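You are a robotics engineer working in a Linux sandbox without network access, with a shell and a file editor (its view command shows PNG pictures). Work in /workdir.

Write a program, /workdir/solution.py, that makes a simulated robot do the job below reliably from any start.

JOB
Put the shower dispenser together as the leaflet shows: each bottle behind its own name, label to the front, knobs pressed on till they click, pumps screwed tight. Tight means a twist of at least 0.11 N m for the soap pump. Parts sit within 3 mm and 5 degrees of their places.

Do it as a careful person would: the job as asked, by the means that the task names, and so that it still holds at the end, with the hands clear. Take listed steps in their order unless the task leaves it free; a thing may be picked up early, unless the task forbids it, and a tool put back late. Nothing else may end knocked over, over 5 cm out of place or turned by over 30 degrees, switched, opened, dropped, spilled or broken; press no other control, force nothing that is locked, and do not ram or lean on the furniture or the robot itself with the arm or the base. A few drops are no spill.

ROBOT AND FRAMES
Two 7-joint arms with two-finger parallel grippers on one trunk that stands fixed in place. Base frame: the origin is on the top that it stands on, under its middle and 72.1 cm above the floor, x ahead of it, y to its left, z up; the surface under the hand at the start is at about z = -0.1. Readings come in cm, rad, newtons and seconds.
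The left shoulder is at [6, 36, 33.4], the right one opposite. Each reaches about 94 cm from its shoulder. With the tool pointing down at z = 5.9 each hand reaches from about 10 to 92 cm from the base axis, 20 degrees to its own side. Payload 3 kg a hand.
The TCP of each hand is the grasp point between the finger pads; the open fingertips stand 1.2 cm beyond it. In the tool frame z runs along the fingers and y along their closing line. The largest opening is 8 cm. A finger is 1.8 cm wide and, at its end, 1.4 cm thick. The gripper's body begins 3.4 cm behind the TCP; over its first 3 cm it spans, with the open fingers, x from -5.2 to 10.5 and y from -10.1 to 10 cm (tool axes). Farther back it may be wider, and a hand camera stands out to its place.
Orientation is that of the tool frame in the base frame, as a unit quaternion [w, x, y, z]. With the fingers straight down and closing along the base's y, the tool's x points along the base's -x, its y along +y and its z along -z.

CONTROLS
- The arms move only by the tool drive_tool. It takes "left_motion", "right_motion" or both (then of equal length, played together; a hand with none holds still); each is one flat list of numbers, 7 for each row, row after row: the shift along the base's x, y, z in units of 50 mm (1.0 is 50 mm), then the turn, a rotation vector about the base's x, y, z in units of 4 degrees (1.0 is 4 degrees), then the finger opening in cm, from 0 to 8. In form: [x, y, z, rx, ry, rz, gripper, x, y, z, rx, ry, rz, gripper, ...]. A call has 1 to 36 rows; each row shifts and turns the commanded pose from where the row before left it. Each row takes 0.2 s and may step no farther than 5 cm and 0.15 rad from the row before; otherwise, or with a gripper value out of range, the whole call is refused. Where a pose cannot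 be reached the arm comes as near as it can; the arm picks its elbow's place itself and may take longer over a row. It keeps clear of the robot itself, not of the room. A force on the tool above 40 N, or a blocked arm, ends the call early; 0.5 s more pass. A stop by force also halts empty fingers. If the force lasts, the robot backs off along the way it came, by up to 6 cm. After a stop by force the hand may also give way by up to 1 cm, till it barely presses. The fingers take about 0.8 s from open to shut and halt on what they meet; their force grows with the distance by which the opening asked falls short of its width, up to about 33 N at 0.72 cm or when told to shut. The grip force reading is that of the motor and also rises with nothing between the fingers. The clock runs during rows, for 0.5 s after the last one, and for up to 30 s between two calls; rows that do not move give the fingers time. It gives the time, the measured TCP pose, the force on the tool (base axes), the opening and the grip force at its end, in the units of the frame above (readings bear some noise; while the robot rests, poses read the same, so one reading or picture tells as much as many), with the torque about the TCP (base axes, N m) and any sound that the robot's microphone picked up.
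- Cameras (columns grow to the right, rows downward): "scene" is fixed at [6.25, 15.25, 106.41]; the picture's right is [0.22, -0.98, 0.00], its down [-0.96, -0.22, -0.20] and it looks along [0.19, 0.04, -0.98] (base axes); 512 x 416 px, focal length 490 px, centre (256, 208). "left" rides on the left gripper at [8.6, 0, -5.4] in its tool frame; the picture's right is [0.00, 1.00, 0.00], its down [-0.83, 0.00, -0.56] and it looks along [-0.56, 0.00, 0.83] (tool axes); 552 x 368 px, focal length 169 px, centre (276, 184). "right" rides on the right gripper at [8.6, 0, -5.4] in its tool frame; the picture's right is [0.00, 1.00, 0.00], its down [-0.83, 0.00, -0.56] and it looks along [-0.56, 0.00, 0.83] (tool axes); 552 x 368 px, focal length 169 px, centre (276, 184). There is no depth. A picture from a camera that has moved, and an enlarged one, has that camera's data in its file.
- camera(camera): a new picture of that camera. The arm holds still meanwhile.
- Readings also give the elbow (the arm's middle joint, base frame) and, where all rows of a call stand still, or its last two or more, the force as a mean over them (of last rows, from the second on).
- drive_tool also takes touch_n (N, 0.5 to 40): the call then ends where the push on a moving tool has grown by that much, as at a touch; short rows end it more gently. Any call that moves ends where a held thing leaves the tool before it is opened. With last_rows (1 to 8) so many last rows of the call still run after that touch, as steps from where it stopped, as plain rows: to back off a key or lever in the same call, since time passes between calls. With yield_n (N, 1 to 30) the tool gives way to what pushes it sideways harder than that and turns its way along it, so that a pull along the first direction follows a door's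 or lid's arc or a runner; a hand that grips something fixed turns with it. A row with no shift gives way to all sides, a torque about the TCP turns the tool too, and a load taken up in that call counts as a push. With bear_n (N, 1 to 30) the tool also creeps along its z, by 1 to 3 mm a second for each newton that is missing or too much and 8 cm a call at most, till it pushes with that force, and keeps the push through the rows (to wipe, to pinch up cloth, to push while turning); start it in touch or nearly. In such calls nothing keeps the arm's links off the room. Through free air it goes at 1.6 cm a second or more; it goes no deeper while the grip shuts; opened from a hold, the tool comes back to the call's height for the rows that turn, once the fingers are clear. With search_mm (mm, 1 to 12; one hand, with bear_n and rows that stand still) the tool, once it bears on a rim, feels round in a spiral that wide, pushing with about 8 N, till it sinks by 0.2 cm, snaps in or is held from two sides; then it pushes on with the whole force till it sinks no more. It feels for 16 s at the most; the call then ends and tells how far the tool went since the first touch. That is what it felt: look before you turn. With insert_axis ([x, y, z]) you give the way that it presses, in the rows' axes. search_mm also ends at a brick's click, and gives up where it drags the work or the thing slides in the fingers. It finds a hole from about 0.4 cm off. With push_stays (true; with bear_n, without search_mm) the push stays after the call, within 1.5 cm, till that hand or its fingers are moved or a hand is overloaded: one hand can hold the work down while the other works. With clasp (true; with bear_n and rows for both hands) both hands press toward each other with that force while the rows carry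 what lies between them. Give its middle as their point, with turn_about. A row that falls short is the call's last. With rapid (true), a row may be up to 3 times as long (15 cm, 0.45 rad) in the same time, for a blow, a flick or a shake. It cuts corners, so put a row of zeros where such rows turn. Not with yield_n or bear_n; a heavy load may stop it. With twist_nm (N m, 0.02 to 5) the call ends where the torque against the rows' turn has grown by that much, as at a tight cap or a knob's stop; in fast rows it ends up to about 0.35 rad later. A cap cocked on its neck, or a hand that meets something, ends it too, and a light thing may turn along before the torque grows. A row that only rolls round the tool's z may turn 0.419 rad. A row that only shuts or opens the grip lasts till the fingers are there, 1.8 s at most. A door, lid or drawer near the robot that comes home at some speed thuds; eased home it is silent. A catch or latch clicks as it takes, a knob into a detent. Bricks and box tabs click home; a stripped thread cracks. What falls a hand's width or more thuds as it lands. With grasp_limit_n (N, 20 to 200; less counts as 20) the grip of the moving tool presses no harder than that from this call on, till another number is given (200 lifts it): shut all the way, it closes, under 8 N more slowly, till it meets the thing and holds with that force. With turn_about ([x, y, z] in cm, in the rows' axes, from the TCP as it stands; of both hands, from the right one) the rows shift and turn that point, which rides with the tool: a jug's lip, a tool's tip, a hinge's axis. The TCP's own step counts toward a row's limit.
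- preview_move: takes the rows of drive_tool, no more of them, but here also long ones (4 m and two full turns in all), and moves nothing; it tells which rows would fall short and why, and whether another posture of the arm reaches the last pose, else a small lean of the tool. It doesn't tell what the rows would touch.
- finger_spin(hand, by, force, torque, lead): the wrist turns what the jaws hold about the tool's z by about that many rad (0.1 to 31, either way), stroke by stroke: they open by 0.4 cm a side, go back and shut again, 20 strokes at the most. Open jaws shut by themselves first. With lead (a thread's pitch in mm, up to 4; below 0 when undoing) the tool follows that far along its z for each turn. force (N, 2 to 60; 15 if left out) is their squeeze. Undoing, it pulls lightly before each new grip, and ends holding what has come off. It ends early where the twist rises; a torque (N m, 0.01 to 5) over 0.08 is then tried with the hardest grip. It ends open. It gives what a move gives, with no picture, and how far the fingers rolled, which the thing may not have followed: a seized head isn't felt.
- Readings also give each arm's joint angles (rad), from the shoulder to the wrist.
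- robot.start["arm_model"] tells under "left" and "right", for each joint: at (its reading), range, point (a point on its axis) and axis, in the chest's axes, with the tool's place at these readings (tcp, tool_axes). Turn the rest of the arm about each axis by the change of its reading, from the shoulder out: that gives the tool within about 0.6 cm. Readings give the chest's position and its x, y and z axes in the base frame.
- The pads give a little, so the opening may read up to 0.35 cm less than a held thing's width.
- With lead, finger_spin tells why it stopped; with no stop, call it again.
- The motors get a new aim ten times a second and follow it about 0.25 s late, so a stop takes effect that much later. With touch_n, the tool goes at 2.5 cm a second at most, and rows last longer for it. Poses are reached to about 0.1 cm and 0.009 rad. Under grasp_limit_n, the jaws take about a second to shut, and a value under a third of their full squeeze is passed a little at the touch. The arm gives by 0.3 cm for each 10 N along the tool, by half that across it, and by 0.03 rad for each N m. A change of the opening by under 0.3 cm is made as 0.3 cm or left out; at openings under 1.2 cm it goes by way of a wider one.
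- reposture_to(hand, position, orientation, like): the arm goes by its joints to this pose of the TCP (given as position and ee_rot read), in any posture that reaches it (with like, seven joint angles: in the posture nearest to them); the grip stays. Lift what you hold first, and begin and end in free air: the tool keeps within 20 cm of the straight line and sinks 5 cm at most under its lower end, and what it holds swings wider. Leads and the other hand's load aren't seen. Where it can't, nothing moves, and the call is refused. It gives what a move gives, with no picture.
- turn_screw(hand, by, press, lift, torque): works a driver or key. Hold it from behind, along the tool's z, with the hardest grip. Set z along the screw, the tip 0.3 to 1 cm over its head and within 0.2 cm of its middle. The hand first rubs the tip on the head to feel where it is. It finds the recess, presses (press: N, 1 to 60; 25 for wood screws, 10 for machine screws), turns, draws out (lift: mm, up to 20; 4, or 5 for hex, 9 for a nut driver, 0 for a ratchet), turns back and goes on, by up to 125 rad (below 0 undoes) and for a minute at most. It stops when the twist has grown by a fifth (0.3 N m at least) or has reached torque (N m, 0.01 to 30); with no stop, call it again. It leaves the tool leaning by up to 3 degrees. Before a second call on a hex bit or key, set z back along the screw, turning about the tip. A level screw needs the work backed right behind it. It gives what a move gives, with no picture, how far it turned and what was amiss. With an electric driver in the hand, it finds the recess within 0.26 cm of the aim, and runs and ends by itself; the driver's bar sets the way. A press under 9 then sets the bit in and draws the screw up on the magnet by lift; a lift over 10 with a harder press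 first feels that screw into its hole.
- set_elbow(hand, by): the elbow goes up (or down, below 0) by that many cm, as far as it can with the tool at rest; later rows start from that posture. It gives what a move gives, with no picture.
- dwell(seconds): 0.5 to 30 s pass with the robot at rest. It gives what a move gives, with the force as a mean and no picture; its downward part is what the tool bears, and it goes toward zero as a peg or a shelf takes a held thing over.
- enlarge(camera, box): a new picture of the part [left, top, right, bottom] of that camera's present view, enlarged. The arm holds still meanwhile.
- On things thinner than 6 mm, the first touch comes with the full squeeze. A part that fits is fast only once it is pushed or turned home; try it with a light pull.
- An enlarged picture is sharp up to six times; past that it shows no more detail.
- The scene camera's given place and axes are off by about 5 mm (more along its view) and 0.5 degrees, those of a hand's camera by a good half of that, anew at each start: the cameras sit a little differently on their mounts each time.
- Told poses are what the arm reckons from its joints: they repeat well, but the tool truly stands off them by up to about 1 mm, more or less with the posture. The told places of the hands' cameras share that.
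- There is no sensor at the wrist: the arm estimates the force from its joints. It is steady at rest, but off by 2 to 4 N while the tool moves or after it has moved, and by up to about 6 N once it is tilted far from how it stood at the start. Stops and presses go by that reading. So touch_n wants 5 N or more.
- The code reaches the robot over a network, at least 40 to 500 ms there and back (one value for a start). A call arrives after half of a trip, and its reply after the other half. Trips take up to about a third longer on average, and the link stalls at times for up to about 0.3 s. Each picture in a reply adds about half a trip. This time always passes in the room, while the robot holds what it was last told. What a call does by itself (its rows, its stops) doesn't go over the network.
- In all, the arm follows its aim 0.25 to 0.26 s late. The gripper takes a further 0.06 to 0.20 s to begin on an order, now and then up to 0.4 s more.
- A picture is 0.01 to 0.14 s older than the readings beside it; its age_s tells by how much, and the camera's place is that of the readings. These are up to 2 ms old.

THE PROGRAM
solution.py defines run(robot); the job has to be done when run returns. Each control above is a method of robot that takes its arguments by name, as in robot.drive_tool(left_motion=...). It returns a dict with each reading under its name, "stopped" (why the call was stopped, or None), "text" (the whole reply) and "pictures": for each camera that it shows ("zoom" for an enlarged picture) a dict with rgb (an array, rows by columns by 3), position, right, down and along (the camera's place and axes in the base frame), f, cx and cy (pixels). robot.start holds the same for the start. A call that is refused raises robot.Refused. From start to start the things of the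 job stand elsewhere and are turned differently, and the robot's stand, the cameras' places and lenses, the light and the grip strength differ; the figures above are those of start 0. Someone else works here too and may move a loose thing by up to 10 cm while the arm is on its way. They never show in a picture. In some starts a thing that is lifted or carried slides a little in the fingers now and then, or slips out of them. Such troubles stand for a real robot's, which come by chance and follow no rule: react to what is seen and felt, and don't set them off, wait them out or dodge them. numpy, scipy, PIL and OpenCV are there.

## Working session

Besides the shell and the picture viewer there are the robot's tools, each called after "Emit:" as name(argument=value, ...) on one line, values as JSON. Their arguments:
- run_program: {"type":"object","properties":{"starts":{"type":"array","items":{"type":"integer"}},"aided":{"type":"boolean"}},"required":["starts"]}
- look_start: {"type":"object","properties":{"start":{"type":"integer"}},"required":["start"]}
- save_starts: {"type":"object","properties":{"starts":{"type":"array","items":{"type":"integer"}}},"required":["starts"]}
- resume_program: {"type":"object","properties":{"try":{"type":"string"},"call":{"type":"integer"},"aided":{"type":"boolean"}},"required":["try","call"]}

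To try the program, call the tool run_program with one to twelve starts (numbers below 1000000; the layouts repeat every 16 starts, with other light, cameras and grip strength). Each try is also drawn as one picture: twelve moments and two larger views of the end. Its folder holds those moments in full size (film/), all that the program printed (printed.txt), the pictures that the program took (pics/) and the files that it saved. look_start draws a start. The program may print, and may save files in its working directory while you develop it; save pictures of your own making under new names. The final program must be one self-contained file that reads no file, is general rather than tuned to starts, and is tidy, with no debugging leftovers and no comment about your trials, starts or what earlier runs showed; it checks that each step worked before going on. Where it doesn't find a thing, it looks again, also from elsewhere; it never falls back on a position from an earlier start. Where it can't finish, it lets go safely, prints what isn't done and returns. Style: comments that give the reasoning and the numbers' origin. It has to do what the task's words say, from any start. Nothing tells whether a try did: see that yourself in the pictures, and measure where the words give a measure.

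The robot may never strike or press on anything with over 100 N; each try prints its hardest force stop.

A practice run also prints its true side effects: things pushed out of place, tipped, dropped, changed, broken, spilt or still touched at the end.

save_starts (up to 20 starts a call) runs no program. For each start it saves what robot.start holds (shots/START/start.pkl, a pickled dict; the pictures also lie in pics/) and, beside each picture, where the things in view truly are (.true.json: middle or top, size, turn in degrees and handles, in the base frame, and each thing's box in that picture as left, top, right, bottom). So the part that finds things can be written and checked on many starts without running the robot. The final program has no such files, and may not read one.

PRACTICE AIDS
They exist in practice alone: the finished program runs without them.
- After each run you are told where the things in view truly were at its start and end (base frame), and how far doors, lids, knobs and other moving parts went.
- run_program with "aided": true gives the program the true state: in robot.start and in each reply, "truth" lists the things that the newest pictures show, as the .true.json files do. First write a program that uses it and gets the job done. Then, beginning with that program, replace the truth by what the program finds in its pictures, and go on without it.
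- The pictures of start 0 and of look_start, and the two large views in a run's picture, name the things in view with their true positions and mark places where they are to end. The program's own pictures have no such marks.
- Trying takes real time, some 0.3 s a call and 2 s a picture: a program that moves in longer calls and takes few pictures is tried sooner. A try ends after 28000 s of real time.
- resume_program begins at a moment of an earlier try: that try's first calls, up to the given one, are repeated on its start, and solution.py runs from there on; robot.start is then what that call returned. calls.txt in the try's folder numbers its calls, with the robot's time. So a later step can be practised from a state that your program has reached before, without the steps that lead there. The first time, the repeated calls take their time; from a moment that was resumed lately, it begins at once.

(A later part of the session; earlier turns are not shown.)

```bash
cd /workdir; cat src/78_handle.py src/62_route.py
```

```text
# ---------------------------------------------------------------------------
# Taking parts and setting them down
# ---------------------------------------------------------------------------

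class Handling:
    GAPE = 1.4          # how much wider than a part the fingers open to take it
    LOOSE = 0.7         # ... and to let it go
    HOME = 0.25         # a part that stops higher than this above its seat isn't in (3 mm are allowed)
    ELBOW_ROOM = 20.0   # round a fallen part: half the hand's width, and as much for its lean
    TOUCH = 7.0         # N; the force estimate is off by up to 4 N in motion

    def __init__(self, survey):
        self.survey, self.kit, self.eyes, self.body, self.room = survey, survey.kit, survey.eyes, survey.body, survey.room
        self.tried = []     # (hand, posture) of the ways tried with the present part

    def clear_of(self, part, pose, tool):
        """How far the hand has to go straight up to be off the part, or the part out of what it stands in."""
        fingers = apply(pose, part.shape.corners)[:, 2].max() - tool[2, 3] + 1.9
        caddy = self.kit.caddy.pose
        if min(apart(pose, caddy @ seat) for seat in part.seats) < 4:
            return max(fingers, part.entry + 0.6)
        if part.shape is PUMP and tilt(pose) < 0.5:
            return TUBE + 0.8
        return fingers

    def dips(self, hand, part, poses, holds, spare):
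        """Body.dips for each pose of the part and hold on it. Equal tool poses are planned once."""
        goals = np.array(poses) @ np.array(holds)
        keys = np.round(goals[:, :3].reshape(len(goals), -1), 2) + 0.0
        _, first, back = np.unique(keys, axis=0, return_index=True, return_inverse=True)
        heights = [self.clear_of(part, poses[k % len(poses)], goals[k]) for k in first]
        openings = np.array([part.span_at(holds[k % len(holds)]) + spare for k in first])
        costs, joints = self.body.dips(hand, goals[first], heights, openings, self.body.surroundings(part))
        return costs[back.ravel()], joints[back.ravel()]

    def picks(self, part, cornered=False):
        """(cost, hand, hold, postures) of each way to take the part, the cheapest first."""
        found, holds = [], part.present_holds(cornered)
        for hand in HANDS * bool(holds):
            costs, joints = self.dips(hand, part, [part.pose], [hold for _, hold in holds], self.GAPE)
            found += [(cost + extra, hand, hold, postures)
                      for (extra, hold), cost, postures in zip(holds, costs, joints) if np.isfinite(cost)]
        if not cornered and sum(pick[0] < 3 for pick in found) < 5:
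            return self.picks(part, True)
        return sorted(found, key=lambda pick: pick[0])

    def costs(self, hand, part, holds, poses, spare):
        """A table of what it costs to have the part in each of these holds (rows) at each of these poses."""
        costs = self.dips(hand, part, list(poses) * len(holds), [hold for hold in holds for _ in poses], spare)[0]
        return costs.reshape(len(holds), -1)

    def ways(self, part, picks, targets, onward=0.0):
        """Those picks with which the part can go to one of the targets, at their whole cost, the cheapest first."""
        found = []
        for hand in HANDS:
            own = [pick for pick in picks if pick[1] == hand]
            if own and len(targets):
                ends = (self.costs(hand, part, [pick[2] for pick in own], targets, self.LOOSE) + onward).min(1)
                found += [(pick[0] + end, *pick[1:]) for pick, end in zip(own, ends) if np.isfinite(end)]
        return sorted(found, key=lambda way: way[0])

    def relays(self, part, picks):
        """Like ways, to a spot on the table."""
        return picks and self.ways(part, picks[:20], *self.stations(part, *picks[0][1:3]))

    def free_spots(self, part, hands, rest=np.eye(4)):
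        """Poses with room all round, well within these hands' reach. A pump stands only in the rack."""
        room, body, kit = self.room, self.body, self.kit
        yaws = np.array([spin(z=heading(kit.caddy.pose) + yaw) for yaw in ALL_ROUND]) @ rest
        if part.shape is PUMP and tilt(rest) < 0.5:
            others = [pump.pose for pump in kit.pumps if pump is not part and pump.pose is not None]
            return np.vstack([frame(hole) @ yaws for hole in apply(kit.rack.pose, RACK_HOLES)
                              if all(apart(frame(hole), pose) > 2 for pose in others)])
        spots = room.spots(4.0, 14.0)
        poses = np.array([frame(spot) @ yaws for spot in spots])
        blocks = Blocks(room.placed([part]) + [(BAR, room.bar_rest)] + body.fixed)
        gaps = blocks.gap(*carried(poses.reshape(-1, 4, 4), load_balls(part.shape, np.eye(4))), 8.0).reshape(len(spots), -1)
        unease = sum(np.maximum(np.abs(np.linalg.norm((spots - body.arms[hand].shoulder)[:, :2], axis=1) - 51) - 12, 0)
                     for hand in hands) - 2 * gaps.max(1)
        for other in kit.parts:
            if other.fallen and other is not part and other.pose is not None:
                unease += 3 * np.maximum(self.ELBOW_ROOM + 3 - np.linalg.norm(spots - other.middle, axis=1), 0)
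        chosen = []
        for k in np.argsort(unease):
            if len(chosen) < 5 and gaps[k].max() > 2 and all(np.linalg.norm(spots[k] - spots[other]) > 9 for other in chosen):
                chosen.append(k)
        return poses[chosen][gaps[chosen] > 2]

    def stations(self, part, hand, hold):
        """Poses in which this hand might leave the part, and what it would cost to get it from each to its seat."""
        extras, holds = (np.array(column) for column in zip(*part.holds))
        seats = [self.kit.caddy.pose @ seat for seat in self.kit.free_seats(part)]
        poses, costs = [], []
        for taker in HANDS if part.is_firm(hold) or not part.fallen else ():
            spots = self.free_spots(part, {hand, taker})
            if len(spots):
                onward = extras + self.costs(taker, part, holds, seats, self.LOOSE).min(1)
                best = np.argsort(onward)[:3]
                poses += list(spots)
                # A spot with no known way on is still better than none.
                costs += list((onward[best, None] + self.costs(taker, part, holds[best], spots, self.GAPE)).min(0, initial=20))
        if part.fallen:
            least = min(costs, default=0)
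            for extra, rest in part.stopovers(hold):
                spots = self.free_spots(part, {hand}, rest)
                poses += list(spots)
                costs += [least + extra] * len(spots)
        return poses, np.array(costs)

    def best_first(self, ways):
        """(way, whether to search thoroughly for a route to it): up to eight ways, then the best three again.

        Each one tried counts against those like it, so that retries differ."""
        ways, given = list(ways), []
        for _ in range(min(8, len(ways))):
            way = ways.pop(int(np.argmin([
                cost + 0.7 * sum(hand == used and np.abs(postures[0] - joints).max() < 0.4 for used, joints in self.tried)
                for cost, hand, _, postures in ways])))
            self.tried.append((way[1], way[3][0]))
            given.append(way)
            yield way, False
        yield from ((way, True) for way in given[:3])

    def way_in(self, hand, part, pose, hold, joints, spare):
        """Postures from travelling height down to the hold on the part, or None."""
        body = self.body
        balls = np.vstack([HAND_BALLS, finger_balls(part.span_at(hold) + spare)])
        way = body.way_out(hand, joints[1], [(balls, self.room.blocks([part], [(part.shape, pose)])),
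                                             (load_balls(part.shape, inverse(hold)), body.surroundings(part))])
        return way and [*way[::-1], joints[0]]

    def come_near(self, hand, way, thorough):
        """Travel to the start of a way in. Its tool poses from there, or None if the robot won't go it."""
        if way is None:
            return None
        rolled = [way[-1] + angle * (np.arange(7) == 6) for angle in ALL_ROUND[::3]]
        passed = [joints for leg in zip(way, way[1:]) for joints in np.linspace(*leg, 3)]
        try:
            self.body.travel(hand, way[0], passed + rolled, thorough)
        except NoWay as reason:
            print('   no way', reason) #DEV
            return None
        poses = list(self.body.arms[hand].tool_pose(way))
        return poses[1:] if self.body.can_glide(hand, poses[1:] + poses[-2::-1]) else None

    def approach(self, part, ways):
        """Bring open fingers over the part, in the first of these ways that the robot can go: (hand, hold)."""
        body = self.body
        for (cost, hand, hold, joints), thorough in self.best_first(ways):
            print('take', part.name, hand, round(cost, 2), P(hold), joints[0]) #DEV
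            poses = self.come_near(hand, self.way_in(hand, part, part.pose, hold, joints, self.GAPE), thorough)
            if poses:
                break
        else:
            raise NoWay(f"the {part.name} is out of reach")
        body.set_opening(hand, part.span_at(hold) + self.GAPE)
        view = self.eyes.wide(hand)
        if part.seat is None:
            self.survey.confirm(part, view, roughly=True)
        for gone in self.survey.review(view):
            raise Trouble(f"the {gone.name} is not where it was")
        body.descend(hand, poses[:-1])
        print('   legs', len(poses), 'drift', body.joints(hand) - joints[1]) #DEV
        return hand, hold

    def grip(self, hand, part, hold):
        """Go down to the hold from straight above it, and shut the fingers."""
        body, goal = self.body, part.pose @ hold
        body.glide_exactly(hand, shift(z=body.tool(hand)[2, 3] - goal[2, 3]) @ goal, 0.08)
        body.step_to(hand, goal, speed=2.5, touch_n=self.TOUCH)
        if apart(body.tool(hand), goal) > 0.25:
            raise Trouble(f"the fingers met something on their way round the {part.name}")
        grip = inverse(body.tool(hand)) @ part.pose
        # At full speed the jaws would hit the dish's thin rim with a jolt.
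        body.set_opening(hand, 0, wait=3, grasp_limit_n=30.0 if part.shape is DISH else 200.0)
        print('   width', body.opening(hand)) #DEV
        if not 0.6 * part.width_at(hold) < body.opening(hand) < part.span_at(hold) + 0.3:
            raise Trouble(f"the fingers did not close on the {part.name}")
        body.load[hand] = part, grip

    def take(self, part, ways):
        """Grip and lift the part. Returns the hand."""
        planned = part.pose
        hand, hold = self.approach(part, ways)
        self.survey.confirm(part, self.eyes.close(hand, part.corners(), 2.0))
        if angle_between(part.pose, planned) > 0.7:
            raise Trouble(f"the label of the {part.name} is on another side than it seemed")
        self.grip(hand, part, hold)
        self.body.rise(hand)
        self.measure_grip(hand)
        return hand

    def measure_grip(self, hand):
        """See how the part really sits in the fingers. The pads leave it little play but along their faces."""
        body, eyes, (part, grip) = self.body, self.eyes, self.body.load[hand]
        if not part.is_firm(inverse(grip)):
            return
        body.settle()
        tool = body.tool(hand)
        part.pose = tool @ grip
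        view = eyes.close(hand, part.corners(), 1.0)
        spread = (0.3, 0.05, 0.1, 0.02, 0.05, 0.05 if part.period else 0)
        # A wide search may lock on to edges behind the part, so one that expects no shift competes with it.
        pose, support = max((eyes.measure(part, part.pose, [view], *search, axes=tool) for search in
                             ((spread, (0.6, 0.2, 0, 0)), ((0.06, 0.05, 0.05, 0.01, 0.015, spread[5]), (0.15, 0, 0)))),
                            key=lambda entry: entry[1])
        if support < 0.68:
            # Under the usual 0.7 to 0.85: it may have slid or swung between the pads.
            wide = eyes.wide(hand)
            slid = [tool @ shift(x, 0, z) @ spin(y=angle) @ grip for x in np.arange(-1.2, 1.3, 0.6)
                    for z in np.arange(-0.5, 1.6, 0.5) for angle in np.sinh(np.linspace(-3, 3, 15)) / 8]
            found = [(likeness(wide, part, trial, wide.robot)[0], trial) for trial in slid]
            for _, trial in sorted(found, key=lambda entry: -entry[0])[:6]:
                trial = eyes.measure(part, trial, [wide], (0.5, 0.05, 0.5, 0.02, 0.2, spread[5]), (0.6, 0.2), axes=tool)[0]
                trial, better = eyes.measure(part, trial, [view], spread, (0.2, 0, 0), axes=tool)
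                if better > support + 0.05:
                    pose, support = trial, better
        part.pose, body.load[hand] = pose, (part, inverse(tool) @ pose)
        d = body.load[hand][1] @ inverse(grip); print('   grip', d[:3, 3], np.degrees(turn_vector(d[:3, :3])), round(support, 2)) #DEV
        show(view, [(part.shape, part.pose)], 'grip') #DEV
        change = body.load[hand][1] @ inverse(grip)
        if apart(change, np.eye(4)) > 0.5 or angle_between(change, np.eye(4)) > 0.15:
            raise Trouble(f"the {part.name} has slid in the fingers, so its way is planned anew")

    def bring(self, hand, targets, onward=0.0):
        """Carry the load to just over the handiest of these poses; returns its index."""
        part, grip = self.body.load[hand]
        raised = [shift(z=0.2) @ target for target in targets]
        costs, joints = self.dips(hand, part, raised, [inverse(grip)], self.LOOSE)
        costs += onward
        ways = [(costs[k], hand, k, joints[k]) for k in np.flatnonzero(np.isfinite(costs))]
        for (_, _, k, _), thorough in self.best_first(ways):
            way = self.way_in(hand, part, raised[k], inverse(grip), joints[k], self.LOOSE)
            poses = self.come_near(hand, way, thorough)
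            if poses:
                self.body.descend(hand, poses[:-1])
                print('   legs', len(poses), 'drift', self.body.joints(hand) - joints[k, 1], joints[k, 1]) #DEV
                return k
        raise NoWay(f"the {part.name} cannot be brought to its place as it is held")

    def hold_at(self, hand, pose):
        self.body.glide_exactly(hand, pose @ inverse(self.body.load[hand][1]))

    def lower(self, hand, pose, beyond=0.5, force=TOUCH, speed=1.5):
        """Let the load down toward a pose until it meets something. Returns how far above it that is."""
        part = self.body.load[hand][0]
        self.body.step(hand, UP * (pose[2, 3] - part.pose[2, 3] - beyond), speed=speed, touch_n=force)
        print('   lowered', P(inverse(pose) @ part.pose), self.body.force(hand), bool(self.body.readings["stopped"])) #DEV
        return part.pose[2, 3] - pose[2, 3]

    def lower_into(self, hand, pose, height, asides, speed=1.5):
        """Let the load down into an opening. Where it bears on a rim, lift it off and try a little to the side."""
        for aside in [(0, 0, 0), *asides]:
            goal = frame(aside) @ pose
            self.hold_at(hand, shift(z=height) @ goal)
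            stop = self.lower(hand, goal, speed=speed)
            if stop < self.HOME:
                return
            print('   BESIDE') #DEV
            height = stop + 0.4
            self.body.step(hand, 0.4 * UP, speed=2.0)
        raise Trouble(f"the {self.body.load[hand][0].name} did not go down into its place")

    def set_down(self, hand):
        """Leave the load on the table or in the rack, to take it anew from there."""
        (part, grip), rack = self.body.load[hand], self.kit.rack
        spots, onward = self.stations(part, hand, inverse(grip))
        spot = spots[self.bring(hand, spots, onward)]
        print('   station', P(spot)) #DEV
        in_rack = part.shape is PUMP and tilt(spot) < 0.5
        if in_rack:
            view = self.eyes.close(hand, rack.corners(), 1.0)
            seen = self.eyes.measure(rack, rack.pose, [view], (0.3, 0.3, 0, 0, 0, 0.01), (0.4, 0.15, 0))[0]
            print('   rack', P(inverse(rack.pose) @ seen)); show(view, [(RACK, seen)], 'rack') #DEV
            spot, rack.pose = seen @ inverse(rack.pose) @ spot, seen
        self.measure_grip(hand)
        if in_rack:
            # The hand's camera hardly tells whether the tube leans toward it, so the tip may be off that way.
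            across = unit(np.cross(UP, self.body.tool(hand)[:3, 1]))
            self.lower_into(hand, shift(z=TUBE - 1) @ spot, 2.0, np.outer((0.4, -0.4, 0.8, -0.8), across))
            self.body.gets_to(hand, shift(z=2.0) @ spot @ inverse(self.body.load[hand][1]), touch_n=self.TOUCH)
        else:
            self.hold_at(hand, shift(z=2.0) @ spot)
        if self.lower(hand, spot, speed=2.0) > (0.4 if tilt(spot) < 0.1 and not in_rack else 2.0):
            raise Trouble(f"something is under the {part.name}")
        self.body.release(hand, self.GAPE)
        part.pose, part.askew, part.fallen = spot, False, False
        self.body.rise(hand)
        if tilt(spot) > 0.1:
            part.lose()


class Router:
    """Finds postures from an arm's present one to a goal, such that even joint moves between them are clear."""

    def __init__(self, body, hand, goal, alone=False):
        self.body, self.hand, self.arm, self.random = body, hand, body.arms[hand], body.random
        self.blocks, self.balls = body.surroundings(), body.travel_balls(hand)
        self.other = None if alone else body.balls(other_than(hand))
        self.lean = 20      # degrees; a load is kept as upright as the arm allows, lest it shift
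        self.nodes = np.array([body.joints(hand), goal])
        self.ends = self.arm.tool_pose(self.nodes)
        self.cramped = self.slacks(self.nodes)[:, None] - 0.4
        self.known = {}

    def slacks(self, joints):
        body, poses = self.body, self.arm.tool_pose(joints)
        rows = [*body.tool_gaps(poses, self.balls, self.blocks, body.room.cruise) - body.TRAVEL_GAP,
                *body.arm_slacks(self.hand, joints, self.blocks, True)]
        if self.other:
            rows += [ball_gap(body.balls(self.hand, joints), self.other) - body.ARM_GAP,
                     ball_gap(carried(poses, self.balls[len(HAND_BALLS):]), self.other) - body.NEAR_GAP]
        if body.load[self.hand]:
            upright = poses[:, 2, :3] @ body.load[self.hand][1][:3, 2]
            rows.append((self.lean - np.degrees(np.arccos(np.clip(upright, -1, 1)))) / 10)
        return np.array(rows)

    def allows(self, joints):
        """Each kind of gap may be as tight as it is at an end; those to table and things only near that end."""
        away = np.linalg.norm(self.arm.tool_pose(joints)[:, None, :3, 3] - self.ends[:, :3, 3], axis=2)
        least = self.cramped + 0.25 * away * (np.arange(len(self.cramped)) < 2)[:, None, None]
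        return np.all(self.slacks(joints) >= np.minimum(least.min(2), 0), 0)

    def is_clear(self, one, other):
        steps = np.linspace(one, other, 3 + int(np.abs(other - one).max() / 0.04))
        tips = self.arm.tool_pose(steps)[:, :3, 3]
        # reposture_to itself allows the tool 20 cm off the straight line and 5 cm under its ends.
        straight = np.linalg.norm(tips - np.linspace(tips[0], tips[-1], len(tips)), axis=1).max() < 15
        return straight and tips[:, 2].min() > min(tips[[0, -1], 2]) - 3 and self.allows(steps).all()

    def through(self, more):
        """The shortest route through the postures so far and these, or None. Legs are checked as they are needed."""
        self.nodes = nodes = np.vstack([self.nodes, *more])
        lengths = 1 + np.linalg.norm(nodes[:, None] - nodes, axis=2) + 0.2 * self.arm.awkwardness(nodes)
        for _ in range(150):
            for (i, j), good in self.known.items():
                if not good:
                    lengths[i, j] = lengths[j, i] = np.inf
            before = dijkstra(lengths, indices=1, return_predecessors=True)[1]
            if before[0] < 0:
                break
            order = [0]
            while order[-1] != 1:
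                order.append(before[order[-1]])
            legs = [tuple(sorted(leg)) for leg in zip(order, order[1:])]
            self.known.update({leg: self.is_clear(*nodes[list(leg)]) for leg in legs if leg not in self.known})
            if all(self.known[leg] for leg in legs):
                return list(nodes[order[1:]])
        return None

    def detours(self, spread):
        """Roomy postures with the tool up to about spread cm beside and above the straight way."""
        arm, random, (start, goal) = self.arm, self.random, self.nodes[:2]
        shares = np.r_[0, 0, 1, 1, random.uniform(0, 1, 40)]
        poses = [shift(*random.normal(0, spread, 2) * (0 < share < 1), random.uniform(2, 10 + spread))
                 @ between(*self.ends, share) for share in shares]
        seeds = start + shares[:, None] * (goal - start)
        for pose, seeded in zip(poses, arm.tool_pose(seeds)):
            # Turn about the vertical the way the joints do, which need not be the short way.
            gap = seeded[:2, :3] @ pose[:2, :3].T
            pose[:3, :3] = turn(UP * np.arctan2(gap[1, 0] - gap[0, 1], np.trace(gap))) @ pose[:3, :3]
        seeds = np.clip(seeds + random.normal(0, spread / 50, seeds.shape), arm.low + 0.1, arm.high - 0.1)
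        # Out of a tight corner it helps to move some joints before the others.
        mixed = np.where(random.uniform(size=(spread - 4, 7)) < 0.5, start, goal)
        swung = [np.r_[one[0], other[1:]] for one, other in ((start, goal), (goal, start)) if spread == 12]
        joints = np.vstack([arm.solve(np.array(poses), seeds, spare=0.1)[0], seeds[:spread - 4], mixed, *swung])
        return joints[np.all(self.slacks(joints) > 0.3, 0)]

    def explore(self):
        """Grow a tree of short legs from each end until the two meet. Returns the postures that join the ends."""
        arm, random, weights = self.arm, self.random, np.array([1, 1, 0.7, 0.7, 0.4, 0.4, 0.15])
        nodes, parents, trees = self.nodes[:2], [-1, -1], np.array([0, 1])
        for tree in (0, 1) * 25:
            own, others = np.flatnonzero(trees == tree), np.flatnonzero(trees != tree)
            gaps = np.linalg.norm((nodes[others, None] - nodes[own]) * weights, axis=2).min(1)
            sought = others[np.argsort(gaps * random.uniform(1, 2, len(gaps)))[:8]]
            astray = nodes[random.choice(len(nodes), 24)] + random.normal(0, 0.9, (24, 7))
            aims = np.vstack([nodes[sought], np.clip(astray, arm.low + 0.15, arm.high - 0.15)])
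            near = own[np.linalg.norm((aims[:, None] - nodes[own]) * weights, axis=2).argmin(1)]
            shares = np.minimum(0.8 / np.abs((aims - nodes[near]) * weights).max(1, keepdims=True), 1)
            steps = np.linspace(nodes[near], nodes[near] + shares * (aims - nodes[near]), 17, axis=1)[:, 1:]
            free = np.cumprod(self.allows(steps.reshape(-1, 7)).reshape(len(aims), -1), 1).sum(1)
            for k, aim in enumerate(sought):
                if shares[k] == 1 and free[k] == 16:
                    chain = [near[k], aim]
                    for node in chain:
                        chain += [parents[node]] * (parents[node] > 1)
                    return nodes[chain]
            grown = np.flatnonzero(free > 4)
            nodes = np.vstack([nodes, steps[grown, np.where(free[grown] == 16, 15, free[grown] - 3)]])
            parents, trees = [*parents, *near[grown].tolist()], np.r_[trees, [tree] * len(grown)]
        return []

    def route(self, thorough=False, hints=()):
        """The route, or None. A thorough search also finds winding ones, such as round the camera's boom."""
        route = self.through(hints)
        for spread, self.lean in ((4, 20), (12, 20), (20, 40), (30, 60), (30, 90)):
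            route = route or self.through(self.detours(spread))
        if thorough and not route:
            self.nodes, self.known = self.nodes[:2], {}
            route = self.through(hints) or self.through(self.explore()) or self.through(self.explore())
        return route
```

```bash
cd /workdir; cat src/75_survey.py
```

```text
# ---------------------------------------------------------------------------
# Keeping track of where things are
# ---------------------------------------------------------------------------

def patch(half_wide, y, low, high):
    """Sample points on an upright face."""
    return np.array([(x, y, z) for x in np.linspace(-half_wide, half_wide, 9) for z in np.linspace(low, high, 5)])


class Survey:
    """Finds the kit on the table, and keeps the things' poses up to date."""

    FOUND = 0.3         # a search score that only the thing itself reaches
    CLEAR = 0.45        # ... and that it reaches only in its true pose
    SEEN = 0.5          # a rightly placed shape finds over 0.6 of its edges, a misplaced one under 0.4

    def __init__(self, kit, eyes):
        self.kit, self.eyes, self.body, self.room = kit, eyes, eyes.body, eyes.room
        self.first = [eyes.view(picture, camera) for camera, picture in eyes.robot.start["pictures"].items()]
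        self.room.table, self.room.width = find_table(self.first)

    def begin(self):
        """Find the table, calibrate the cameras, and find all things. What stands tall comes first."""
        kit, room, eyes = self.kit, self.room, self.eyes
        views = self.overview()
        for hand in HANDS:
            eyes.find_fingers(hand, [view for view in self.first + views if view.camera == hand])
        room.table, room.width = find_table([view for view in self.first + views if view.camera != "scene"])
        views += [view for view in self.first if view.camera == "scene"]
        dump('survey.pkl', [raw(v) for v in views]) #DEV
        self.find((kit.leaflet, kit.caddy), views)
        self.locate(kit.leaflet, kit.caddy)
        room.cruise = BOTTLE_HIGH
        views += self.calibrate()
        for part in kit.parts:
            part.lose()
        self.find((*kit.bottles, kit.bar, kit.dish, *kit.pumps), views)
        self.locate(*kit.bottles, kit.bar, kit.dish, *kit.pumps)
        self.find_rack(views)
        self.find(kit.knobs, views)
        self.locate(*kit.knobs)
        more = itertools.accumulate([view] for view in self.side_views(kit.caddy, kit.caddy.corners()))
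        if not kit.bottles[0].seats and not any(self.read_names(views) for views in more):
            raise Trouble("the names on the caddy could not be read")
        room.bar_rest = kit.bar.pose
        for t in kit.things: print(t.name, P(t.pose), getattr(t, 'facing', '')) #DEV

    def overview(self):
        """Pictures nearly straight down, from over four spots of the table."""
        room, eyes, views = self.room, self.eyes, []
        for hand, across in (("left", 30), ("right", -4), ("right", -32), ("left", 10)):
            yaws = heading(room.table) + rad([-50, -25, 0, 25, 50])
            if eyes.stand_over(hand, apply(room.table, (-46, across, 0)), (44, 50), yaws, (0.3, 0.5), (0, 0.15)):
                views.append(eyes.wide(hand))
        return views

    def hands_for(self, spot):
        """An empty hand first, then the one with the spot nearer to the middle of its reach."""
        body = self.body
        return sorted(HANDS, key=lambda hand: (body.load[hand] is not None,
                                               abs(np.linalg.norm((spot - body.arms[hand].shoulder)[:2]) - 48)))

    def looks(self, thing):
        """Fresh pictures: of where the thing last was, then of the nearest places that none has shown well yet."""
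        eyes, room = self.eyes, self.room
        spots = room.spots(2.5, 3.0) + UP
        spots = spots[Blocks(room.placed() + self.body.fixed).gap(spots[:, None], 0.0) > 0.9]
        last = apply(room.table, (-46, 0, 0)) if thing.last_pose is None else apply(thing.last_pose, thing.shape.middle)
        odds = np.exp(-np.linalg.norm((spots - last)[:, :2], axis=1) / 12)
        nearness = np.exp(-np.sum((spots[:, None, :2] - spots[:, :2]) ** 2, 2) / 50)
        spot, yaws = np.r_[last[:2], room.level + 1], heading(room.table) + rad(np.arange(-120, 121, 30))
        for count in range(14):
            around = spot + box(-0.8, 0.8, -0.8, 0.8, 0, 0.5)

            def suits(eye):
                return count == 0 or room.share_in_sight(eye, around, thing) > 0.7

            for behind, hand in itertools.product(((0, 0.2), (0.4, 0.7)), self.hands_for(spot)):
                if eyes.stand_over(hand, spot, (28, 34, 42), yaws, (0.2, 0.45), behind, suits):
                    view = eyes.wide(hand)
                    yield [view, eyes.close(hand, spot[None], 12.0), eyes.wide("scene")]
                    hidden = cv2.dilate(eyes.hidden(view, thing).astype(np.uint8), np.ones((7, 7), np.uint8))
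                    shown = view.shows(spots) & (sample(hidden, view.project(spots)) == 0)
                    # From 45 cm a knob is only 7 pixels wide.
                    odds[shown] *= np.interp(np.linalg.norm(spots[shown] - view.pose[:3, 3], axis=1), (35, 60), (0.03, 1))
                    break
            odds *= 1 - np.exp(-np.sum((spots - spot) ** 2, 1) / 50)
            spot = spots[np.argmax(odds * (nearness @ odds))]

    def locate(self, *things):
        """Go looking for those of the things whose place isn't known. That may show that others have moved too."""
        for reviewing in (True, False):
            for thing in things:
                if thing.pose is None:
                    self.seek(thing, reviewing)

    def seek(self, thing, reviewing):
        examined = []
        for count, views in enumerate(self.looks(thing)):
            for moved in self.review(views[0]) if reviewing else ():
                self.find([moved], views, self.CLEAR)
            if thing in self.kit.parts:
                score, guess = self.eyes.search(thing, views, thing.rests)
                print('seek', thing.name, round(score, 2), P(guess)) #DEV
                # On top of something it isn't found as a thing on the table, so its last place is examined too.
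                guesses = [guess] * bool(score > 0.8 * self.FOUND) + [thing.last_pose] * (count == 0)
                for guess in guesses:
                    if thing.pose is None and guess is not None and all(apart(guess, other) > 3 for other in examined):
                        examined.append(guess)
                        self.examine(thing, guess)
            else:
                self.find([thing], views)
            if thing.pose is not None:
                return
        raise Trouble(f"the {thing.name} is nowhere to be seen")

    def examine(self, part, guess):
        """Find out from three sides how a part lies that was dropped, pushed or moved."""
        eyes, views = self.eyes, []
        around = np.vstack([apply(guess, part.shape.corners)] * 2)
        around[len(around) // 2:, 2] = self.room.level
        for view in self.side_views(part, around, 3.0):
            views.append(view)
            if len(views) == 3:
                break
        dump(f'ex_{eyes.robot.n}.pkl', (self.kit.parts.index(part), guess, [raw(v) for v in views])); checkpoint(eyes, f'x{eyes.robot.n}') #DEV
        score, pose = eyes.search_freely(part, views, guess) if len(views) > 1 else (0, None)
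        print('examined', part.name, round(score, 2), P(pose)) #DEV
        for v in views: show(v, [(part.shape, guess if pose is None else pose)], 'exam') #DEV
        if score > self.CLEAR:
            if part.shape is DISH and not self.ribs_agree(pose, views):
                pose = eyes.measure_freely(part, pose @ DISH.turned_over, views)[0]
                print('   turned over', P(pose)) #DEV
            pose = shift(z=max(0, self.room.level - apply(pose, part.shape.corners)[:, 2].min())) @ pose
            usual = shift(*pose[:2, 3], self.room.level) @ spin(z=heading(pose)) @ part.rests[0]
            usual, support = eyes.measure(part, usual, views, reaches=(0.6, 0.3, 0.1, 0), slack=0.03)
            part.fallen = tilt(pose) > part.STEEPEST
            # It most likely stands as usual, so any other pose has to fit better than that.
            part.askew = part.fallen or eyes.measure_freely(part, pose, views)[1] > support + 0.04
            self.note(part, pose if part.askew else usual, views)
            seat = self.kit.seat_under(part) if self.kit.caddy.pose is not None else None
            if seat is not None:
                self.kit.put(part, seat)
                part.done = part.shape not in (KNOB, PUMP)

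    @staticmethod
    def ribs_agree(pose, views):
        """Whether the dish's ribs show on the side that this pose takes for its top. Its outline hardly tells."""
        along, votes = np.linspace(-7, 7, 141), 0.0
        for view in views:
            line = sample(view.smooth(0.8).mean(2), view.project(apply(pose, np.outer(along, (1, 0, 0)) + DISH.middle)))
            line -= ndimage.gaussian_filter1d(line, 8)
            ripple = abs(np.mean(line * np.exp(2j * np.pi * along / RIB_PITCH)))    # 0.03 to 0.11 where they show
            votes += (ripple - 0.015) * unit(view.pose[:3, 3] - pose[:3, 3]) @ pose[:3, 2]
            print('   ripple', round(ripple, 3)) #DEV
        return votes > 0

    def review(self, view):
        """Check the loose things that this picture shows well. Returns those that are no longer there."""
        held = [load[0] for load in self.body.load.values() if load]
        gone = []
        for part in self.kit.parts:
            if part.pose is not None and part.seat is None and part not in held:
                score, share = likeness(view, part, part.pose, self.eyes.hidden(view, part))
                sight = view.pose[:3, 3] - part.middle
                if share > 0.7 and np.linalg.norm(sight) < min(40, 2.2 * sight[2]):
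                    if score < 0.35: print('   review', part.name, round(score, 2), round(share, 2)) #DEV
                    if score < 0.25:
                        gone.append(part)
        for part in gone:
            part.lose()
        return gone

    def find(self, things, views, enough=FOUND):
        """Look for things that stand in their usual way."""
        for thing in things:
            score, pose = self.eyes.search(self.kit.dispenser() if thing.shape is CADDY else thing, views)
            print('find', thing.name, round(score, 2), P(pose)) #DEV
            if score > enough:
                self.note(thing, pose, views)
                thing.askew = thing.fallen = False
            else:
                thing.lose()

    def confirm(self, part, view, roughly=False):
        """Measure the part anew, and raise Trouble unless it is about where it was taken to be."""
        planned, middle = part.pose, part.middle
        if roughly:
            score, share = likeness(view, part, planned, self.eyes.hidden(view, part))
            if share < 0.6 or score > 0.55 or part.askew:
                return
        if not part.askew:
            self.find([part], [view])
        if part.askew or part.pose is None:
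            # Against other things its colour may not tell, but its edges still do.
            spread = (0.3, 0.3, 0.02, 0.02, 0.02, 0.1)
            pose, support = self.eyes.measure(part, planned, [view], spread, (0.5, 0.2, 0), frame(middle))
            print('   confirm', P(pose), round(support, 2)) #DEV
            part.pose = pose if support > self.SEEN else None
        show(view, [(part.shape, planned if part.pose is None else part.pose)], 'pick') #DEV
        if part.pose is None or not part.has_stayed(planned, part.pose):
            part.last_pose = planned
            part.lose()
            raise Trouble(f"the {part.name} is not where it was")
        if roughly:
            part.pose = part.aligned(planned, part.pose)

    def note(self, thing, pose, views):
        """Take a newly found pose. Of those that look alike, keep the one nearest to the old."""
        stayed = thing.pose is not None and thing.has_stayed(thing.pose, pose)
        thing.pose = pose = thing.aligned(pose, thing.pose) if stayed else pose
        if thing.shape is CADDY:
            self.kit.move_caddy(pose)
        if thing.shape is BOTTLE:
            thing.clues *= stayed
            self.read_label(thing, views)

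    def find_rack(self, views):
        """The rack is as brown as the table, so it is found from the pumps that stand in it."""
        kit = self.kit
        spots = np.array([pump.pose[:2, 3] for pump in kit.pumps])
        along = np.linalg.svd(spots - spots.mean(0))[2][0]
        guess = shift(*spots.mean(0), self.room.level) @ spin(z=np.arctan2(along[1], along[0]))
        kit.rack.pose = self.eyes.measure(kit.rack, guess, views, (0.3, 0.3, 0, 0, 0, 0.03), (0.4, 0))[0]
        for pump in kit.pumps:
            pump.bearers = [kit.rack]

    def calibrate(self):
        """Both hand cameras see their own fingers, and the caddy from its front left and front right."""
        eyes, caddy, fingers, views, around = self.eyes, self.kit.caddy, [], [], []
        before = {hand: eyes.mount_error[hand].copy() for hand in HANDS}
        for hand in HANDS:
            front = heading(caddy.pose) + np.pi / 2
            for yaws, behind in (((-75, -55, -35), (0.1, 0.4, 0.7)), ((10, 30, 50), (0.6, 0.8))):
                if eyes.stand_over(hand, caddy.middle, (23, 27), front + rad(yaws), (-0.2, 0, 0.25), behind) \
                        or eyes.stand_over(hand, caddy.middle, (25, 32), front + 2 * rad(yaws)):
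                    views.append(eyes.close(hand, caddy.corners(), 1.5))
                fingers += eyes.finger_views(hand)
            around.append(eyes.wide(hand))
        dump('cal.pkl', [[raw(v) for v in vs] for vs in (fingers, views, around)]) #DEV
        support = eyes.calibrate(fingers, caddy, views) if views else 0
        print('cal', support, {h: np.round(e * [1, 1, 1, 57, 57, 57], 2) for h, e in eyes.mount_error.items()}, P(caddy.pose)) #DEV
        if support < self.SEEN:
            for hand in HANDS:
                eyes.mount_error[hand][:] = before[hand]
            caddy.lose()
            raise Trouble("the pictures of the caddy do not agree")
        self.room.level = caddy.pose[2, 3]
        self.read_names(views)
        return around

    def face_colour(self, thing, pose, points, colour, views):
        """How much a face that looks along -y has this colour, and how many pixels show it."""
        total = pixels = 0.0
        spots = apply(pose, points)
        for view in views:
            sight = view.pose[:3, 3] - spots.mean(0)
            slant = -unit(sight) @ pose[:3, 1]
            shown = view.shows(spots, self.room.placed([thing]))
            shown &= sample(view.robot.astype(np.uint8), view.project(spots)) == 0
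            if slant > 0.2 and shown.mean() > 0.5 and view.camera != "scene":
                area = np.ptp(points, axis=0)[[0, 2]].prod() * slant * shown.mean() * view.f ** 2 / (sight @ sight)
                total += area * sample(view.colours[colour], view.project(spots[shown])).mean()
                pixels += area
        return total / max(pixels, 1e-6), pixels

    def read_names(self, views):
        """Each name plate has the colour of its bottle."""
        caddy, bottles = self.kit.caddy, self.kit.bottles
        shares = np.array([[self.face_colour(caddy, caddy.pose @ shift(x), patch(2.7, -0.8, 2.9, 3.7), bottle.colour,
                                             views)[0] for x in (-PITCH, 0, PITCH)] for bottle in bottles])
        print('names', shares.round(2).tolist()) #DEV
        order = max(itertools.permutations(range(3)), key=lambda slots: shares[range(3), slots].sum())
        if np.sort(shares[range(3), order])[1] > 0.25:
            for bottle, slot in zip(bottles, order):
                bottle.seats = [shift((slot - 1) * PITCH, ROW_Y, FLOOR)]
        return bool(bottles[0].seats)

    def read_label(self, bottle, views):
        """Turn the bottle's pose so that -y is the side most likely to have the label."""
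        sides = [bottle.pose @ spin(z=k * np.pi / 2) for k in range(4)]
        bare, pixels = np.array([self.face_colour(bottle, side, patch(1.5, -2.62, 5.3, 7.2), bottle.colour, views)
                                 for side in sides]).T
        # A few pixels can mislead; some hundreds settle it.
        clues = (1 - 2 * bare) * np.minimum(pixels / 400, 1)
        clues = np.where(np.abs(clues) > 0.8 * np.abs(bottle.clues), clues, bottle.clues)
        print('   label', bottle.name, bare, pixels.round(), clues) #DEV
        front = int(np.argmax(clues + (0.1, 0, 0, 0)))
        bottle.pose, bottle.clues = sides[front], np.roll(clues, -front)

    def side_views(self, thing, points, spare=2.0):
        """Oblique pictures of these points, going round from the robot's side; if it is cramped, from farther off."""
        middle, used = (points.min(0) + points.max(0)) / 2, []

        def suits(eye):
            return all(np.linalg.norm(eye - earlier) > 0.4 * eye[2] for earlier in used) \
                and self.room.share_in_sight(eye, points[::1 + len(points) // 40], thing) > least

        near, far = ((23, 30), (0.45, 0.7)), ((28, 36, 46), (0.1, 0.3, 0.55, 0.9))
        for (heights, behind), least in ((near, 0.7), (far, 0.7), (far, 0.3)):
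            for side in (0, 90, -90, 180, 45, -45):
                yaws = heading(self.room.table) + rad(side + np.array([0, 25, -25]))
                for hand in self.hands_for(middle):
                    if self.eyes.stand_over(hand, middle, heights, yaws, (-0.2, 0.1), behind, suits):
                        self.body.set_opening(hand, 8)
                        view = self.eyes.close(hand, points, spare)
                        used.append(view.pose[:3, 3])
                        yield view
                        break

    def find_label(self, bottle):
        """Go round the bottle until its front is known. In a corner that may fail; it is then moved into the open."""
        for view in () if bottle.facing else self.side_views(bottle, bottle.corners()):
            self.confirm(bottle, view)
            if bottle.facing:
                break

    def measure_caddy(self, hand, good_view=False):
        """A partial view tells the caddy's heading badly, so it keeps the old one unless it has plainly been moved."""
        caddy, eyes = self.kit.caddy, self.eyes
        views, riders = [eyes.close(hand, caddy.corners(), 1.0)], self.kit.seated()
        pose, support = eyes.measure(caddy, caddy.pose, views, (0.5, 0.5, 0.03, 0, 0, 0.05 if good_view else 0.001),
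                                     (0.4, 0.15, 0), riders=riders)
        moved, better = eyes.measure(caddy, caddy.pose, views, (2, 2, 0.03, 0, 0, 0.2), (1.8, 0.9, 0.4, 0), riders=riders)
        print('   caddy', P(inverse(caddy.pose) @ pose), round(support, 2), P(inverse(caddy.pose) @ moved), round(better, 2)) #DEV
        if max(support, better) < self.SEEN:
            for thing in (caddy, *riders):
                thing.lose()
            raise Trouble("the caddy is not where it was")
        self.kit.move_caddy(moved if better > support + 0.06 else pose)
        show(views[0], [(t.shape, t.pose) for t in [caddy, *self.kit.seated()]], 'caddy', self.room) #DEV

    def view_seated(self, part):
        """A close picture of a part in the caddy: best from the front, but a pump from the side, where its nozzle shows."""
        front = heading(self.kit.caddy.pose) + np.pi / 2
        best = ((55, 70, 85), (0.1, 0.3)) if part.shape is PUMP else ((5, 20, 40), (0.45, 0.65))
        signs = (-1) ** part.doubts if part.doubts else (1, -1)
        for sides, behind in (best, ((30, 50, 70, 100), (0, 0.25, 0.5))):
            for hand in sorted(HANDS, key=lambda hand: apart(self.body.tool(hand), part.pose)):
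                if self.eyes.stand_over(hand, part.middle, (25, 30), front + rad(np.outer(signs, sides).ravel()),
                                        (-0.1, 0.2), behind):
                    self.body.set_opening(hand, 8)
                    self.measure_caddy(hand, good_view=True)
                    return self.eyes.close(hand, part.corners()[part.corners()[:, 2] > part.pose[2, 3] - 1], 1.5)
        raise NoWay(f"no hand can get a view of the {part.name}")

    def nozzle_lag(self, pump, view):
        """How far a seated pump has stayed behind the turn that the fingers gave it."""
        body = [(Shape(PUMP.solids[:3]), pump.pose)]
        hidden = view.robot | covered(view, body + [(PUMP, other.pose) for other in self.kit.pumps
                                                    if other.seat is not None and other is not pump])
        nozzle = Thing("nozzle", NOZZLE, "dark", [])
        sighting = Sighting(view, NOZZLE, lambda x: inverse(view.pose) @ pump.pose @ spin(z=x[0]), body)
        # The nozzle meets a finger at 47 degrees, so it cannot lag much more than that.
        angles = rad(np.arange(-16, 65, 2))
        scores = [sighting.support([angle]) + np.prod(likeness(view, nozzle, pump.pose @ spin(z=angle), hidden))
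                  for angle in angles]
        print('   nozzle', np.round(scores, 1)[::2]) #DEV
        return fit([sighting], [1.0], (0.2, 0), angles[[np.argmax(scores)]])[0]

    def is_in_seat(self, part, view):
        """Whether the picture shows the part where it should be, within the 3 mm and 5 degrees allowed.

        One picture tells height and lean badly, so a pose that differs in those has to fit clearly better."""
        yaw = 0.1 if part.period else 0
        pose, support = self.eyes.measure(part, part.pose, [view], (0.3, 0.3, 0.02, 0, 0, yaw), (0.3, 0.1, 0))
        raised, better = self.eyes.measure(part, part.pose, [view], (0.5, 0.5, 0.5, 0.05, 0.05, yaw), (0.8, 0.3, 0))
        print('   seat', part.name, P(inverse(part.pose) @ pose), round(support, 2), P(inverse(part.pose) @ raised), round(better, 2)) #DEV
        if better > support + 0.13:
            pose, support = raised, better
        show(view, [(part.shape, pose)], 'seat') #DEV
        if part.shape is BOTTLE:
            self.read_label(part, [view])
        return support > 0.35 and apart(pose, part.pose) < 0.3 and angle_between(pose, part.pose) < rad(5)
```

```bash
cd /workdir; cat dev/build.sh dev/chk.sh; dev/build.sh dev/r0.py; python -m py_compile solution.py; wc -l solution.py
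```

```text
#!/bin/bash
# usage: dev/build.sh [dev run file]   (no argument: the final program, #DEV lines stripped)
cd /workdir
if [ -z "$1" ]; then cat src/*.py | grep -v '#DEV$' > solution.py; else cat src/*.py dev/hook.py "$@" > solution.py; fi
python -m py_compile solution.py && wc -l solution.py
#!/bin/bash
# contact summary of runs
for r in "$@"; do echo "$r: leant $(grep -c 'leant on' $r/trace.txt) max $(grep -o 'up to [0-9]* N' $r/trace.txt | sort -k3 -n | tail -1) $(grep -o 'hardest press[^|]*' $r/trace.txt | tail -1 | cut -d: -f2) refused $(grep -c REFUSED $r/trace.txt) posture $(grep -c POSTURE $r/log.txt) felt $(grep -c FELT $r/log.txt) beside $(grep -c BESIDE $r/log.txt) heard $(grep -o 'heard: [a-z ,]*' $r/trace.txt | sort | uniq -c | tr -s ' \n' ' ' | sed 's/heard: //g') $(grep cpu $r/log.txt | cut -c1-7)"; done
2867 solution.py
2867 solution.py
```

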